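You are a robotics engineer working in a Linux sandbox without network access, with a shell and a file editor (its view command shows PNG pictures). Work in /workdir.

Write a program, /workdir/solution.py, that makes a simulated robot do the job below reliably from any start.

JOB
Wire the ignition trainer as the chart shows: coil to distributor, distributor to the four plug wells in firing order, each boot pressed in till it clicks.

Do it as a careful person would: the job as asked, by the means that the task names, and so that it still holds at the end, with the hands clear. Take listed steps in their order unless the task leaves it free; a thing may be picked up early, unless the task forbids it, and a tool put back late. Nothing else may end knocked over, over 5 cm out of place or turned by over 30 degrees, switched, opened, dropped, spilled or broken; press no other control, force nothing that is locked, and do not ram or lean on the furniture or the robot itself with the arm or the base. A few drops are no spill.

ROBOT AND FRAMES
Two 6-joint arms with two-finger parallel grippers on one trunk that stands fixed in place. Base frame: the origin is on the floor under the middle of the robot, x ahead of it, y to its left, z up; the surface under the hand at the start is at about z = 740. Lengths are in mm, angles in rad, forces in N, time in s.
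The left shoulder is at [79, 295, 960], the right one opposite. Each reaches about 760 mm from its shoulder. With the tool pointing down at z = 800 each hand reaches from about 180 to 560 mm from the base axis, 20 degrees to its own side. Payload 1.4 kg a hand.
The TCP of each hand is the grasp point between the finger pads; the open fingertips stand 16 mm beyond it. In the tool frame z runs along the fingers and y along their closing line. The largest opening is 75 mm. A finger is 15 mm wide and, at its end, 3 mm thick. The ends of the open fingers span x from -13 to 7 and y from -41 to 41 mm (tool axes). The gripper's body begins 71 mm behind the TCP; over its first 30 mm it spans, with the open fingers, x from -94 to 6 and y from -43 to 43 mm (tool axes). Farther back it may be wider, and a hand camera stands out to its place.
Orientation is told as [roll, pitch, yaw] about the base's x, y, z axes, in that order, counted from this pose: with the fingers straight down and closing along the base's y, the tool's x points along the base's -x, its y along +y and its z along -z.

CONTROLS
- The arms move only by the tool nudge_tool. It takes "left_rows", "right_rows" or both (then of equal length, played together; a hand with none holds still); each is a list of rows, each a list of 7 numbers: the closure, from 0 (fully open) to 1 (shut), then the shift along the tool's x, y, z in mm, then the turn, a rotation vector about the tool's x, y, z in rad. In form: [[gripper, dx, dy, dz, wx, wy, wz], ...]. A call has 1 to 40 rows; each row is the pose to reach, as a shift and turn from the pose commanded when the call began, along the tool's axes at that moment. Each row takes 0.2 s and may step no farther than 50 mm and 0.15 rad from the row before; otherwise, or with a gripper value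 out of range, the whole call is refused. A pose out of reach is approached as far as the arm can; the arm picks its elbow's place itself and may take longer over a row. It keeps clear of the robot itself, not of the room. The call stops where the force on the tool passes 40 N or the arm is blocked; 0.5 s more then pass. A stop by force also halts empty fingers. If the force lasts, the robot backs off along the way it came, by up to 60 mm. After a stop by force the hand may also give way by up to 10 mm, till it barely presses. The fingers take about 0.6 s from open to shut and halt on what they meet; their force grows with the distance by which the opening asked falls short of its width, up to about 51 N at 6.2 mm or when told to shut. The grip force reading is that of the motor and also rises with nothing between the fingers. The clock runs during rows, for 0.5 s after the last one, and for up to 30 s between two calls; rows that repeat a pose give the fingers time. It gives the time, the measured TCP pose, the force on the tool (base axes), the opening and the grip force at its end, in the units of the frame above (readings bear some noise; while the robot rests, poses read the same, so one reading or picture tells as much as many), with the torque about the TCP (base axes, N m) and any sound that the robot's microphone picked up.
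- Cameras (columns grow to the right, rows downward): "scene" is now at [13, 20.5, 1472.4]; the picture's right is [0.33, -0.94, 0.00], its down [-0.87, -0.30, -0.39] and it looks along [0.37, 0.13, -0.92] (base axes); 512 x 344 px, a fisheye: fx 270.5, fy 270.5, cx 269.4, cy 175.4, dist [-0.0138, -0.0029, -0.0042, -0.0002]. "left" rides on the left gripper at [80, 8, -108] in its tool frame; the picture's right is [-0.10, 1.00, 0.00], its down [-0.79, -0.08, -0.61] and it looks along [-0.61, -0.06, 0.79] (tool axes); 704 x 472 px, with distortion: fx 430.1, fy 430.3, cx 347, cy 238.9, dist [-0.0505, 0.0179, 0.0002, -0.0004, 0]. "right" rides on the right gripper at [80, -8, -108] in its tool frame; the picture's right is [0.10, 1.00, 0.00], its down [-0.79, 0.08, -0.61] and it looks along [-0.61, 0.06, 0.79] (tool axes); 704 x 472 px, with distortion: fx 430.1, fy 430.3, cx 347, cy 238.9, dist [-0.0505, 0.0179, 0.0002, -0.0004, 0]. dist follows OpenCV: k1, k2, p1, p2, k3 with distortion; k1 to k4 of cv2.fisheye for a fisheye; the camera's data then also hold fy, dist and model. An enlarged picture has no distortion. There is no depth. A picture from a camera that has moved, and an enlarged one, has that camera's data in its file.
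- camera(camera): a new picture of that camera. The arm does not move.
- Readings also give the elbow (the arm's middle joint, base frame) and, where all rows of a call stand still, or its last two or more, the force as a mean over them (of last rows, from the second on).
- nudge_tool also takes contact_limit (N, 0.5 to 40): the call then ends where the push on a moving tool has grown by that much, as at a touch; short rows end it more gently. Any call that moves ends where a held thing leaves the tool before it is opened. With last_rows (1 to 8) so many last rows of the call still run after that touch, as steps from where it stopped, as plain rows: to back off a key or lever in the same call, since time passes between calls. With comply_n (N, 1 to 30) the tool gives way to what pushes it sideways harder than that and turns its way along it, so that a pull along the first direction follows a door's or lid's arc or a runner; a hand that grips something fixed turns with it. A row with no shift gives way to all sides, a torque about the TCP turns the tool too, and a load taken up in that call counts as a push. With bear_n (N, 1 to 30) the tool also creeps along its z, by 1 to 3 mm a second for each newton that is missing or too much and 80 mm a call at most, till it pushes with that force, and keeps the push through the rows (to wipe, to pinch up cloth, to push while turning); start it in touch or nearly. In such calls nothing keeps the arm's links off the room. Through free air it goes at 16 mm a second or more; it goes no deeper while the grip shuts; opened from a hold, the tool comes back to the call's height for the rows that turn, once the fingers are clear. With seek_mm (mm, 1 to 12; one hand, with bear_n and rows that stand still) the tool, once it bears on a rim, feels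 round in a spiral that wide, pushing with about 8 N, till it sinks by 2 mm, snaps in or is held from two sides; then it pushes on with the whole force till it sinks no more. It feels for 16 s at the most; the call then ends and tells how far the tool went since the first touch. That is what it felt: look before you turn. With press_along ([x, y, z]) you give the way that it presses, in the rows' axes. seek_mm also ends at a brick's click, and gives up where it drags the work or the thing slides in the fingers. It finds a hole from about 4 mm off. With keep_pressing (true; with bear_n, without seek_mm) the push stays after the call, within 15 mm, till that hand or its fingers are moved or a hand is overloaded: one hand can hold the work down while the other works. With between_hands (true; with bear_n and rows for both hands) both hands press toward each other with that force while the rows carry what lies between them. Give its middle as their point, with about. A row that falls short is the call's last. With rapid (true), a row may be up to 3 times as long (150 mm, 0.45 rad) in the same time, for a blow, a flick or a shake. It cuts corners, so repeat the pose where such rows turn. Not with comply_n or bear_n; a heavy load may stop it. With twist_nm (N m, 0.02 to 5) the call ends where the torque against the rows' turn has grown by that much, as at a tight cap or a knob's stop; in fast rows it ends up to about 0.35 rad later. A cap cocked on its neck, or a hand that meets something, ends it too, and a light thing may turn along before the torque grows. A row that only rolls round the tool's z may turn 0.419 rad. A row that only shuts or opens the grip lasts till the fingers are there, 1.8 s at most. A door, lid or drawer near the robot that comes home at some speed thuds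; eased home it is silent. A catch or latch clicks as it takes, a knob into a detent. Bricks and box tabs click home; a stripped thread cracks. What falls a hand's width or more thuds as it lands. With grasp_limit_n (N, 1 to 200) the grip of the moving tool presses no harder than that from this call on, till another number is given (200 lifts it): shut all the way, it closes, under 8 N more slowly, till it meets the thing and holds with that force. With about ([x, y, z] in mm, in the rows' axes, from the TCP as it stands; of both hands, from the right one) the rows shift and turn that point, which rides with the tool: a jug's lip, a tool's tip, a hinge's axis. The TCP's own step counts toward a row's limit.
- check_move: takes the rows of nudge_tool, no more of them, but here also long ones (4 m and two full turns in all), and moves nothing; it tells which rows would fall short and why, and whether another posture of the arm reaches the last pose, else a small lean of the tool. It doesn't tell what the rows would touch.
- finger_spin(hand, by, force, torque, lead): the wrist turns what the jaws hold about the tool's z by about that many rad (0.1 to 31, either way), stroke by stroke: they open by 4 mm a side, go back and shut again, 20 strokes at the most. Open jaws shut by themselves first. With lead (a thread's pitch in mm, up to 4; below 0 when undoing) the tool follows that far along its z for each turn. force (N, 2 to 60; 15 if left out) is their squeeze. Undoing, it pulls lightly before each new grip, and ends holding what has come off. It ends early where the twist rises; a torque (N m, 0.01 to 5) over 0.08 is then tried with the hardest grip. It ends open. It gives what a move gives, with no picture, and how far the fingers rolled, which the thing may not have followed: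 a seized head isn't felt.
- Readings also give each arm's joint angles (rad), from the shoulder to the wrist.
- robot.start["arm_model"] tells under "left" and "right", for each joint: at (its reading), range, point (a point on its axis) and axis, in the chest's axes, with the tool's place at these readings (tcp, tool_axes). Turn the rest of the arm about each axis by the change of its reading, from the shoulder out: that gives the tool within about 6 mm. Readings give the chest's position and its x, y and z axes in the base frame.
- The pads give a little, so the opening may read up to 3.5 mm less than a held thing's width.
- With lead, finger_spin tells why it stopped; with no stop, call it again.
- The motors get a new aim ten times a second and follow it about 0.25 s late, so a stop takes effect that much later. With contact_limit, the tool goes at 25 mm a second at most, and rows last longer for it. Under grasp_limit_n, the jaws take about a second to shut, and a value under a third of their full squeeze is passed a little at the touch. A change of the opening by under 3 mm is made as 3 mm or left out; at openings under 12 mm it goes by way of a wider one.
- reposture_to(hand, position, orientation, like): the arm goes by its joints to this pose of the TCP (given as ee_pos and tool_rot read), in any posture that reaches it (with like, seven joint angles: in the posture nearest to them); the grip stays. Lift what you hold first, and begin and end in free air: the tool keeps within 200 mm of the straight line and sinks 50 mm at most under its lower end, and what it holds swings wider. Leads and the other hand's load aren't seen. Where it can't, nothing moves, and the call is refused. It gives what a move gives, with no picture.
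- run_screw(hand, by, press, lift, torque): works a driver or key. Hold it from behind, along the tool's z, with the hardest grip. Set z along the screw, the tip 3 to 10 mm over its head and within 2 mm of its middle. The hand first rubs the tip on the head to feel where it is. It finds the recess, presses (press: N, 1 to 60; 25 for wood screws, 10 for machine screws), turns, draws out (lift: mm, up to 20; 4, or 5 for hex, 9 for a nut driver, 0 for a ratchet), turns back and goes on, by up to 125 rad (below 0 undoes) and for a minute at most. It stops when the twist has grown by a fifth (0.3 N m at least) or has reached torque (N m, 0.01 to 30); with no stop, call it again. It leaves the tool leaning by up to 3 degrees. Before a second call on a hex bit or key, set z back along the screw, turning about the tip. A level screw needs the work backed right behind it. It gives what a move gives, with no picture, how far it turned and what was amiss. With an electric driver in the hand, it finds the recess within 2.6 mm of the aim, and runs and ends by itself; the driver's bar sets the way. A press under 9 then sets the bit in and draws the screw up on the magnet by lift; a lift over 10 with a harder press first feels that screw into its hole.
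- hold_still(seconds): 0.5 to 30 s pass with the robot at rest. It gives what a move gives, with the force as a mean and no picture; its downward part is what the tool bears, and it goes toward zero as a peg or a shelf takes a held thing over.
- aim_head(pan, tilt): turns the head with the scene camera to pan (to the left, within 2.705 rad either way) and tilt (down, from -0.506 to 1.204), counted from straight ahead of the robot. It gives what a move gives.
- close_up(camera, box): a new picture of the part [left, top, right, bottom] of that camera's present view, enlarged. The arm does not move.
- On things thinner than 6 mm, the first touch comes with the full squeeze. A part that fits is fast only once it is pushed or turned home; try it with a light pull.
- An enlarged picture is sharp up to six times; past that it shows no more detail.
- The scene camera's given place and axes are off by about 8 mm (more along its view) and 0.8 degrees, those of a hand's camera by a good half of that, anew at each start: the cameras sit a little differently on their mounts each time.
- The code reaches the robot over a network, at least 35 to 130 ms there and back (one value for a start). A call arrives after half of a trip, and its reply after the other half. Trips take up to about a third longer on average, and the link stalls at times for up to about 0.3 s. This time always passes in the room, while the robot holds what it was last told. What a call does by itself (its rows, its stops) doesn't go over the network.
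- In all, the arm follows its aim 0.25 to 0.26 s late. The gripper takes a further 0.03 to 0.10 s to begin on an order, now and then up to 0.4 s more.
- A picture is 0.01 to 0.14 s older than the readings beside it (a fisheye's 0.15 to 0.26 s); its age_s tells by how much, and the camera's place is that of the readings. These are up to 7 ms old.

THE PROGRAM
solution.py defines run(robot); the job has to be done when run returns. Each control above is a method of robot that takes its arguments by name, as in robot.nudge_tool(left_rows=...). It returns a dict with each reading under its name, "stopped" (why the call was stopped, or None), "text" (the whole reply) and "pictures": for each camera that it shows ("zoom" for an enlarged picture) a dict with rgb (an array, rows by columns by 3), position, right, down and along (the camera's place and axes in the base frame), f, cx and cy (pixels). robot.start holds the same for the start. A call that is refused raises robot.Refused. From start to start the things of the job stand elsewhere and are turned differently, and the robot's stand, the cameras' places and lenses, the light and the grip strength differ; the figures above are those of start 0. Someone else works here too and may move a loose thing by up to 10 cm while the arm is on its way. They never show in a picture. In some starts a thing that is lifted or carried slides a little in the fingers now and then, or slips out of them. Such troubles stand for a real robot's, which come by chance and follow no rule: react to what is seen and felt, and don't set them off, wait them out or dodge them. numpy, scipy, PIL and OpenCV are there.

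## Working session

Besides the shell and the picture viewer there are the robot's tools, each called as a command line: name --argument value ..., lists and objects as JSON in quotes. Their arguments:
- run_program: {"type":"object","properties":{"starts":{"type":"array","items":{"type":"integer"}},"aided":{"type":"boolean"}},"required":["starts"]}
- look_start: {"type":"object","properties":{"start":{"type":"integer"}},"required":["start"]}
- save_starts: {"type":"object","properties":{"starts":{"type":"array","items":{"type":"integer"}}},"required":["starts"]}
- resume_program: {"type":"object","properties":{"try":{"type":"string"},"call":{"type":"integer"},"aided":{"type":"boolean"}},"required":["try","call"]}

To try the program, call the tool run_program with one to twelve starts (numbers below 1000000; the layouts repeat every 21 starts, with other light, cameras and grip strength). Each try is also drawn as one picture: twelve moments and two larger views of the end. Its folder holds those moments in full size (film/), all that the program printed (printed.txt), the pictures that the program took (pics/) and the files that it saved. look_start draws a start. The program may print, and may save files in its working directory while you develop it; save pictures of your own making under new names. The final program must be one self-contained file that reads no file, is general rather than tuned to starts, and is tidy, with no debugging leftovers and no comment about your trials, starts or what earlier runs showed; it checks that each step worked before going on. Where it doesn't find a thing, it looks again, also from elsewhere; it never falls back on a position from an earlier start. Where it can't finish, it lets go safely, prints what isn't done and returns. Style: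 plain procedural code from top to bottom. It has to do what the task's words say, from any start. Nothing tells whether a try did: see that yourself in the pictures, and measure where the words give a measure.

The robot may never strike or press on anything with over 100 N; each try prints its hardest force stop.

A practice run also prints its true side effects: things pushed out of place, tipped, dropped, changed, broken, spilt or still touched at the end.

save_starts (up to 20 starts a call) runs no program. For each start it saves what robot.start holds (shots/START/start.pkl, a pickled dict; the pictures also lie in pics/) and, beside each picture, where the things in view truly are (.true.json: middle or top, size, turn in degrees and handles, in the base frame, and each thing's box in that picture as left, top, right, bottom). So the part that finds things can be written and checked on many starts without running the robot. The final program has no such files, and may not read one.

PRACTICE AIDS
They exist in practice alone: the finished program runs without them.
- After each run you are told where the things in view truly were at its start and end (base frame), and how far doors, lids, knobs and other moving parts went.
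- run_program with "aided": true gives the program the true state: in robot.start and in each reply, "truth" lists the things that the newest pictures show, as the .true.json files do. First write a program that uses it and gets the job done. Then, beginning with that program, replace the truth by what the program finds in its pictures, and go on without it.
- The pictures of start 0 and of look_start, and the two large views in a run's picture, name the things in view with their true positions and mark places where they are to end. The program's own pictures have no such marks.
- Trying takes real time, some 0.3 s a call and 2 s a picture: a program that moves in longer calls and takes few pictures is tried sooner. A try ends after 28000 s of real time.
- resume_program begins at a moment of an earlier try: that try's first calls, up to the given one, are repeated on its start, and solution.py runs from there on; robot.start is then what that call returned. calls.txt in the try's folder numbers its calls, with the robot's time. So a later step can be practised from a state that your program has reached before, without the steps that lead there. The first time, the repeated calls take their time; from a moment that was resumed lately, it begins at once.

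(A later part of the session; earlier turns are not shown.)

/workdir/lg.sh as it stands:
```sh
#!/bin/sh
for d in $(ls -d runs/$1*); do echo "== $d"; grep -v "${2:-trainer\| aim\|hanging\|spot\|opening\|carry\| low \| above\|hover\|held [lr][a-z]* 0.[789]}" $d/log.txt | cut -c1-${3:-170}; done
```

```bash
cd /workdir; ./lg.sh 035 "trainer\|hanging\|spot\|opening\|held [lr][a-z]* 0.[789]\|final\|option\|File\|\^\|~" 130
```

```text
== runs/035_start0
 390 STEP lead 2 [] 678.8 
 390 CHECKPOINT begin2390 
 395 survey ['l1.0:21.0', 's0.9:21.0'] [k0]
 398 lying right 0.97 [-1.42  1.55  2.99] [-0.   -1.    0.02] [-0. -1.  0.] [k1]
 401 at grip [0.94 1.55 0.97] [-0.  0. -0.] 
 403 STEP lead 2 ['right'] 701.9 
 404 hoist 0.41 [ 316.77 -196.37 1149.8 ] [ 0.07 -1.    0.  ] [ 0.77 -0.19 -0.6 ] 0.28 
 407 grip right 8.96 -0.01 
 419 at grip [ 0.87 -0.29  0.47] [-0. -0. -0.] 
 420 STEP lead 2 ['left', 'right'] 738.1 
 423 held right 0.66 [33.7   0.28 28.95] 61.33 0.0 0.37 10.5 [k7]
 423 grip right 10.53 -0.6 
 423 CHECKPOINT frontwell2 
 427   well 2 above [-3.33 -1.56 24.34] tilt [0.88 0.08] 749.1 
 430   well 2 hover [ 4.67  0.36 11.38] tilt [ 0.58 -0.3 ] 751.1 
 435 aim [2.19 2.75 0.8  0.17] 
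 436   well 2 low [ 3.57 -2.09  5.03] tilt [-0.09 -0.29] 758.5 
 441 aim [4.42 0.85 1.4  1.64 1.27 0.63] 
 442 held right 1.0 [33.88  0.23 28.1 ] 60.39 0.0 0.0 16.7 
 442   well 2 low [ 1.56 -1.42  3.94] tilt [-0.79 -0.04] 765.8 
 445 aim [1.1  1.07 0.75 0.36] 
 447   well 2 down [-0.09  1.4  -1.15] tilt [-1.34  0.54] 771.7 
 448   ! nudge_tool None ['heard: snap'] 
 448   well 2 F20 [  2.32  -1.09 -20.97] tilt [ 0.1  -0.44] 777.3 
 449 [k15]
 452 back True [-1.27  0.42 -0.22] [0.3, 0.3, 0.1] 
 453 back True [-4.47  0.74 -4.61] [3.2, 0.4, -4.9] 
 454 back True [ -6.98   3.13 -10.43] [4.0, 4.5, -4.6] 
 454 STEP lead 2 ['left'] 785.4 
 475 at grip [ 0.22 -0.64 -0.32] [-0. -0.  0.] 
 477 [k24]
 480 STEP lead 2 ['right'] 827.6 
 483 held right 0.69 [33.28  0.42 21.21] 65.12 0.0 0.35 10.5 [k25]
 483 grip right 5.78 6.68 
 483 CHECKPOINT fronttower2 
 490   tower 2 above [-2.27  0.4  16.13] tilt [-0.76  0.49] 840.5 
 493   tower 2 hover [ 1.57  0.94 14.77] tilt [ 0.75 -0.09] 842.4 
 501 aim [3.91 3.83 3.42 3.17 3.32 3.1 ] 
 502   tower 2 low [ 1.96 -1.96 10.79] tilt [ 0.42 -0.14] 854.7 
 503 aim [1.65 0.63] 
 504   tower 2 low [ 1.91 -1.09 10.99] tilt [0.48 0.05] 856.4 
 505 aim [0.86 0.26] 
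 507   tower 2 down [ 3.18 -1.51  2.98] tilt [0.25 0.04] 859.8 
 510 aim [0.65] 
 511   tower 2 low [ 1.03 -0.82  5.18] tilt [-0.26  0.03] 864.2 
 511 aim [0.66] 
 513   tower 2 down [ 2.22 -0.73  3.47] tilt [-0.1  -0.07] 866.1 
 521 aim [3.18 2.5  2.96 1.83 1.61 0.99] 
 522   tower 2 low [ 0.03 -0.1   4.38] tilt [-0.67 -0.02] 877.3 
 522 aim [0.64] 
 524   tower 2 down [ 0.15 -1.02  1.73] tilt [-0.84  0.02] 879.2 
 533 aim [3.48 3.21 2.73 2.48 2.19 1.95] 
 534   tower 2 low [1.52 0.78 3.67] tilt [-0.42  0.1 ] 892.0 
 536 aim [1.24 1.11 0.54] 
 538   tower 2 down [ 4.46 -0.15  2.5 ] tilt [ 0.17 -0.09] 896.6 
 546 aim [3.26 2.88 2.7  2.31 2.13 2.47] 
 547   tower 2 low [-0.41  0.5   5.51] tilt [ 0.2  -0.18] 908.0 
 552 aim [1.83 1.32 1.2  1.05 1.08 0.62] 
 553   tower 2 low [-1.08 -0.31  5.24] tilt [-0.1  -0.24] 915.2 
 553 aim [0.54] 
 555   tower 2 down [ 0.2  -0.61  3.98] tilt [ 0.12 -0.3 ] 917.0 
 562 aim [0.85 0.74 0.85 1.03 0.62] 
 563   tower 2 low [ 2.75 -0.01  2.81] tilt [-0.56  0.16] 926.9 
 563 aim [0.46] 
 565   tower 2 down [ 4.55 -0.55  0.57] tilt [-0.33  0.03] 928.8 
 567 TROUBLE a boot does not go into tower 2 [k44]
 567 Traceback (most recent call last):
    try: main(robot)
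    wire_all(job)
    advance(job, lead)
    wire(job, {holders[0]: sockets["left"]})
    plug(job, hand, socket)
    raise Trouble(f"a boot does not go into {socket}")
<run_path>.Trouble: a boot does not go into tower 2
 
```

```bash
cd /workdir; ls; wc -l parts/*; cat parts/10_base* parts/70_plug*
```

```text
P.py
__pycache__
am.py
ba.py
ba2.pkl
ba2.py
ba3.py
build.sh
dev.py
devlog.py
edge.py
g.pkl
kv.py
lg.sh
lib.py
mont.py
parts
parts_032
pics
res.sh
rr.sh
runs
s1.py
s10.py
s11.py
s12.py
s13.py
s14.py
s15.py
s16.py
s17.py
s18.py
s19.py
s2.py
s20.py
s21.py
s22.py
s23.py
s24.py
s25.py
s26.py
s27.py
s3.py
s4.py
s5.py
s6.py
s7.py
s8.pkl
s8.py
s9.py
sc.py
shots
sites.pkl
sites2.pkl
solution.py
start0
survey_tail.py
t1.py
t10.py
t2.py
t3.py
t4.py
t5.py
t6.py
t7.py
t8.py
t9.py
tail.py
tr.py
v
  164 parts/10_base.py
  194 parts/20_cams.py
  105 parts/25_hand.py
  101 parts/30_trainer.py
  118 parts/35_boots.py
  276 parts/40_motion.py
   63 parts/50_setup.py
  119 parts/55_look.py
  249 parts/60_take.py
  174 parts/70_plug.py
  181 parts/80_job.py
 1744 total
"""Wire the ignition trainer: coil to distributor, then the plug leads in firing order.

Lengths are in mm and angles in rad. "World" is the base frame as the scene camera sees the
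trainer in it. Each arm's readings are tied to the world by an error model that every picture
of its hand camera refines.
"""
import itertools
from types import SimpleNamespace

import cv2
import numpy as np
from scipy import ndimage
from scipy.sparse import coo_matrix
from scipy.sparse.csgraph import dijkstra

SIDE = {"left": 1, "right": -1}
OTHER = {"left": "right", "right": "left"}
X, Y, UP = np.eye(3)
TABLE = 740.0

# The trainer in its own frame: origin under the distributor's middle, x away from the robot.
SOCKETS = {
    "coil": (0, 104, 842), "centre": (0, 0, 848),
    "tower 1": (-25, -25, 834), "tower 3": (-25, 25, 834),
    "tower 4": (25, 25, 834), "tower 2": (25, -25, 834),
    "well 1": (0, -126, 800), "well 2": (0, -214, 800),
    "well 3": (0, -302, 800), "well 4": (0, -390, 800),
}
PLATE = (-72.0, 72.0, -459.7, 153.7, 746.0)  # near, far, right, left, top

# Boots: length and radius of the nose, and whole length without the strain relief.
BOOTS = {"short": (13.0, 4.0, 43.0), "long": (20.0, 5.5, 64.0)}
BOOT_RADIUS = 9.0

# Leads in the order of the job: the cord's length and the sockets of its left and right end.
LEADS = {
    "coil lead": (240.0, "coil", "centre"),
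    "lead 1": (280.0, "tower 1", "well 1"),
    "lead 3": (490.0, "tower 3", "well 3"),
    "lead 4": (590.0, "tower 4", "well 4"),
    "lead 2": (370.0, "tower 2", "well 2"),
}
# The last tower can only be got at from the right, so the left hand passes this lead's end on.
PASSED_ON = "lead 2"


# ---------------------------------------------------------------- geometry

def unit(v):
    v = np.asarray(v, float)
    return v / np.maximum(np.linalg.norm(v, axis=-1, keepdims=True), 1e-9)


def size(v):
    return np.linalg.norm(v, axis=-1)


def turn(w):
    return cv2.Rodrigues(np.asarray(w, float))[0]


def turn_of(R):
    return cv2.Rodrigues(np.ascontiguousarray(R))[0].ravel()


def across(v, axis):
    """The unit part of v that is square to the unit vector axis."""
    return unit(v - axis * np.sum(v * axis, -1, keepdims=True))


def heading(angle):
    return np.array([np.cos(angle), np.sin(angle), 0.0])


POINTING_DOWN = np.diag([-1.0, 1.0, -1.0])


def tool_axes(azimuth, tilt):
    """A tool that is swung up from straight down toward the azimuth, its camera underneath."""
    return turn(azimuth * UP) @ turn(-tilt * Y) @ POINTING_DOWN


# ---------------------------------------------------------------- kinematics

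JOINT_LOW = np.array([-2.583, -1.535, 0.035, -1.535, 0.035, -2.059])
JOINT_HIGH = np.array([3.019, 2.059, 3.054, 1.535, 3.106, 2.059])
UPPER_ARM, FOREARM, WRIST_LINK = 264.0, 252.24, 74.0
WRIST_TO_TCP = np.array([44.0, 0.0, 166.3])


def about(axis, angle):
    """Rotations about a unit axis by one or many angles."""
    K, angle = np.cross(np.eye(3), axis), np.asarray(angle)[..., None, None]
    return np.eye(3) + np.sin(angle) * K + (1 - np.cos(angle)) * (K @ K)


def chain(hand, q):
    """The tool's place and axes, and the joints' places and axes, for one or many postures."""
    s, q = SIDE[hand], np.moveaxis(q, -1, 0)
    R = about(UP, -s * q[0])
    p = (60, 300 * s, 960) + 20 * R[..., 0]
    points, axes = [p - 20 * R[..., 0]], [-s * R[..., 2]]
    for angle, link in ((q[1], (0, 0, UPPER_ARM)), (q[2] - np.pi / 2, (245, 0, 60)),
                        (q[3], (WRIST_LINK, 0, 0))):
        points.append(p)
        axes.append(R[..., 1])
        R = R @ about(Y, angle)
        p = p + R @ link
    axes.append(s * R[..., 2])
    R = R @ about(UP, s * (q[4] - np.pi / 2))
    axes.append(-s * R[..., 0])
    R = R @ about(X, -s * q[5]) @ about(Y, np.pi / 2)
    return p + R @ WRIST_TO_TCP, R, np.stack(points + [p, p], -2), np.stack(axes, -2)


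def solve(hand, p, R, offsets=0.0):
    """Joint angles for one or many tool poses, and how far (rad) they stay from any limit."""
    s = SIDE[hand]
    x, y, z = R[..., 0], R[..., 1], R[..., 2]
    wrist = p - R @ WRIST_TO_TCP - (60, 300 * s, 960)
    azimuth = np.arctan2(wrist[..., 1], wrist[..., 0])
    out = np.stack([np.cos(azimuth), np.sin(azimuth), 0 * azimuth], -1)
    slope = np.arctan2(z[..., 2], np.sum(z * out, -1))
    slope = np.where(slope > np.pi / 2, slope - 2 * np.pi, slope)
    swing = np.arcsin(np.clip(np.sum(z * np.cross(UP, out), -1), -1, 1))
    normal = np.cos(slope)[..., None] * UP - np.sin(slope)[..., None] * out
    roll = np.arctan2(np.sum(normal * y, -1), -np.sum(normal * x, -1))
    a = size(wrist[..., :2]) - 20 - WRIST_LINK * np.cos(slope)
    b = wrist[..., 2] - WRIST_LINK * np.sin(slope)
    span, spread = np.hypot(a, b), UPPER_ARM ** 2 - FOREARM ** 2
    upper = np.arctan2(b, a) + np.arccos(np.clip((span + spread / span) / (2 * UPPER_ARM), -1, 1))
    lower = np.arctan2(b, a) - np.arccos(np.clip((span - spread / span) / (2 * FOREARM), -1, 1))
    lower = lower - np.arctan2(60, 245)
    q = np.stack([-s * azimuth, np.pi / 2 - upper, upper - lower, lower - slope,
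                  np.pi / 2 + s * swing, -s * roll], -1)
    room = np.minimum(q - offsets - JOINT_LOW, JOINT_HIGH - q + offsets).min(-1)
    return q, np.minimum(room, (UPPER_ARM + FOREARM - span) / 150)


def read_pose(reply, hand):
    roll, pitch, yaw = reply[hand + "_tool_rot"]
    R = turn(yaw * UP) @ turn(pitch * Y) @ turn(roll * X) @ POINTING_DOWN
    return np.array(reply[hand + "_ee_pos"], float), R


# An arm's error model: offsets of the joints, their sag under the links' weight, a shift of the
# arm's foot, and a shift and turn of the camera on its mount.
ARM_SPREAD = np.r_[[0.03] * 6, 0.002, 0.002, 0.005, 0.005, [9.0] * 3, [4.5, 3.5, 5.5], [0.006] * 3]
LINK_WEIGHTS = np.array([0.0147, 0.0098, 0.0039, 0.0039, 0.0059])  # N m for each mm of lever


def misreading(hand, q, errors):
    """By how much the joints' true angles exceed their readings q."""
    p, R, points, axes = chain(hand, q)
    middles = np.vstack([(points[1:4] + points[2:5]) / 2, points[4], p + R @ (-44, 0, -100)])
    loads = [np.cross(UP, LINK_WEIGHTS[j - 1:] @ (middles[j - 1:] - points[j])) @ axes[j]
             for j in range(1, 5)]
    return errors[:6] + np.r_[0, errors[6:10] * loads, 0]


def true_tool(hand, q, errors):
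    """Where the tool is in the world when the joints read q."""
    p, R = chain(hand, q + misreading(hand, q, errors))[:2]
    return p + errors[10:13], R


# ---------------------------------------------------------------- plugging in

# For each socket, in the trainer's frame: the azimuth at which the hand fits between the other
# boots, and the place (x, y from the socket) from which it comes in.
WAYS_IN = {"coil": (-0.7, 0, 0), "centre": (0.8, 0, 0),
           "tower 1": (-0.45, -23, 11), "well 1": (0.9, -16, -20),
           "tower 3": (-0.5, -35, 19), "well 3": (0.7, -31, -26),
           "tower 4": (-0.72, -71, 63), "well 4": (0.5, -35, -19),
           "tower 2": (0.95, -100, -68), "well 2": (0.9, -44, -55)}


def mouth_of(job, socket):
    return to_world(job.site, SOCKETS[socket])


def way_into(job, socket):
    return heading(WAYS_IN[socket][0] + job.site.yaw)


def entry_of(job, socket, near=0.0):
    """From the socket to the place from which it is come at, or to one at least so near to the robot."""
    x, y = WAYS_IN[socket][1:]
    return job.site.axes @ (min(x - near / 5, -near), y, 0)


def plug_pose(job, hand, socket, up, shift=0.0):
    """The tool's pose with the held boot upright and its tip so far above the socket, after a shift."""
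    held = job.arms[hand].held
    R = holding_axes(held, -UP, way_into(job, socket))
    return mouth_of(job, socket) + up * UP + shift - R @ held.tip, R


def ready_pose(job, hand, socket):
    """The tool's pose with the held boot upright in front of the trainer, ready for its socket."""
    if hand == "left" and socket == LEADS[PASSED_ON][1]:
        R = holding_axes(job.arms[hand].held, -UP, heading(-1.1))
        return to_world(job.site, (-140, -100, 835)) - R @ job.arms[hand].held.tip, R
    return plug_pose(job, hand, socket, 55, entry_of(job, socket, 110))


def carry(job, poses):
    """Take the hands, with a lead, to these poses together."""
    if not follow(job, {hand: [reach(job, hand, *pose)[0]] for hand, pose in poses.items()}, 20, ease=4):
        raise Trouble("the arms were stopped while carrying a lead")


def sight(job, hand, afresh=False):
    """Measure the held boot in the hand, and the hand against the trainer."""
    arm = job.arms[hand]
    pictures = measure_held(job, hand, afresh)
    cam, errors, cov, fit = learn_from(hand, pictures, lambda eye: trainer_outline(job.site, eye), arm.errors, arm.cov)
    before = held_boot(job, hand).tip
    if fit > 0.35:
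        if afresh:
            arm.errors, arm.cov = errors, cov
        place, axes = mount(hand, arm.errors)
        tip = cam["position"] + axes @ (arm.held.tip - place) @ camera_axes(cam)
        arm.errors[10:13] += tip - held_boot(job, hand).tip
    log("trainer", fit, held_boot(job, hand).tip - before, keep=(placed(pictures[-1], cam["position"], camera_axes(cam)), trainer_outline(job.site, cam["position"]), held_boot(job, hand)))


def tip_slopes(job, hand):
    """How the held boot's tip moves with each joint."""
    p, R, points, axes = chain(hand, posture(job, hand))
    return np.cross(axes, p + R @ job.arms[hand].held.tip - points)


def turn_joints(job, hand, turns, free=True):
    """Turn some joints by a little, while the aims of the others stay as they are."""
    arm, before = job.arms[hand], readings(job, hand)
    count = int(np.abs(turns).max() / 0.012) + 1
    rows = before + arm.slack[:, 0] + np.minimum(np.arange(1, count + 4) / count, 1)[:, None] * turns
    rows[:-1] += arm.slack[:, 1] * np.sign(turns)
    rows = np.where(turns == 0, arm.aim, rows)
    if send(job, {hand: rows}) and free:
        learn_slack(arm, before, rows, readings(job, hand))


def move_tip(job, hand, height, free=True):
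    """Raise or lower the held boot's tip with the shoulder alone."""
    rise = height - held_boot(job, hand).tip[2]
    turn_joints(job, hand, np.eye(6)[1] * rise / tip_slopes(job, hand)[1, 2], free)


def aim_tip(job, hand, spot):
    """Turn the wrist till the shoulder alone can lower the tip onto the spot. Tells by how much it was off."""
    misses = []
    for _ in range(6):
        slopes, tip = tip_slopes(job, hand), held_boot(job, hand).tip
        turns = np.r_[0, 0, 0, np.linalg.solve(slopes[[1, 3, 4]].T, spot - tip)[1:], 0]
        misses.append(size(turns @ slopes))
        turns[np.abs(turns) < 0.0016] = 0
        sinking = max(-turns @ slopes[:, 2], 0)
        if tip[2] - sinking < spot[2] + 2:
            move_tip(job, hand, spot[2] + sinking + 5, tip[2] > spot[2] + 1)
        elif misses[-1] > 0.7:
            turn_joints(job, hand, turns)
        else:
            break
    log("aim", np.array(misses))
    return misses[0]


def wind_up(job, hand, socket, up, force):
    """Aim the upright boot at a height over its socket's mouth, and for a moment wind the joints
    up so that they push it straight down with this force (or pull it, below zero)."""
    arm = job.arms[hand]
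    q = reach(job, hand, *plug_pose(job, hand, socket, up))[0]
    rest = q - misreading(hand, q - misreading(hand, q, arm.errors), arm.errors) + arm.slack[:, 0]
    wound = rest - force * tip_slopes(job, hand)[:, 2] / 1000 / JOINT_STIFFNESS
    rise = np.linspace(arm.aim, wound, 2 + int(abs(force) / 1.5))[1:]
    fall = np.linspace(wound, rest, 3 + int(rows_between(hand, wound, rest, 32)))
    send(job, {hand: np.vstack([rise, wound, fall])})


def pull_out(job, hand, socket):
    """Draw the held boot out of its socket."""
    for force in (4, 10, 16, 22, 28):
        wind_up(job, hand, socket, 8, -force)
        log("pulled", force, held_boot(job, hand).tip - mouth_of(job, socket))
        if held_boot(job, hand).tip[2] > mouth_of(job, socket)[2]:
            job.seated.discard(socket)
            return
    raise Trouble(f"the boot does not come out of {socket}")


def plug(job, hand, socket):
    """Find the socket's bore with the held boot's tip, and press the boot in till it clicks."""
    mouth, way, nose = mouth_of(job, socket), way_into(job, socket), BOOTS[job.arms[hand].held.kind][0]
    carry(job, {hand: plug_pose(job, hand, socket, 28, entry_of(job, socket))})
    job.arms[hand].socket = socket
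    glide(job, hand, *plug_pose(job, hand, socket, 26))
    if settle(job, hand, *plug_pose(job, hand, socket, 22), 5, 3) > 10:
        raise Trouble(f"the {hand} hand is held back from {socket}")
    sight(job, hand, afresh=True); where(job, hand, socket, "above")
    glide(job, hand, *plug_pose(job, hand, socket, 9, 2 * way), 10)
    sight(job, hand, afresh=True); where(job, hand, socket, "hover")
    for beyond in (0, 0, -1.2, 1.2, -2.4, 2.4):
        settle(job, hand, *plug_pose(job, hand, socket, 6, (1.5 + beyond) * way), 2, 2)
        aim_tip(job, hand, mouth + beyond * way)
        for _ in range(2):
            sight(job, hand); where(job, hand, socket, "low")
            if aim_tip(job, hand, mouth + beyond * way) < 1.5:
                break
        move_tip(job, hand, mouth[2] - 7, free=False)
        sight(job, hand); where(job, hand, socket, "down")
        miss = held_boot(job, hand).tip - mouth
        if miss[2] > -0.8 or size(miss[:2]) > 6:
            move_tip(job, hand, mouth[2] + 7, free=False)
            continue
        job.clicked = False
        for force in (20, 27):
            wind_up(job, hand, socket, -nose, force); where(job, hand, socket, f"F{force}")
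            if job.clicked:
                job.seated.add(socket)
                return
        pull_out(job, hand, socket)
    raise Trouble(f"a boot does not go into {socket}")


def withdraw(job, hand):
    """Take the hand back from the socket at which it is, the way that it came."""
    arm = job.arms[hand]
    socket, arm.socket = arm.socket, None
    if socket and arm.held:
        glide(job, hand, *plug_pose(job, hand, socket, 28))
        glide(job, hand, *plug_pose(job, hand, socket, 28, entry_of(job, socket)))
    elif socket:
        (p, R), entry = tool_pose(job, hand), entry_of(job, socket, 30)
        for share in (0.33, 0.66, 1):
            done = glide(job, hand, p + share * entry, R, free=False)
            log("back", done, tool_pose(job, hand)[0] - p - share * entry, job.reply[hand + "_contact_force"], keep=(scene_picture(job, mouth_of(job, socket) + 60 * UP, 70), hand_picture(job, hand)) if socket in ("tower 4", "tower 2") else None)
```

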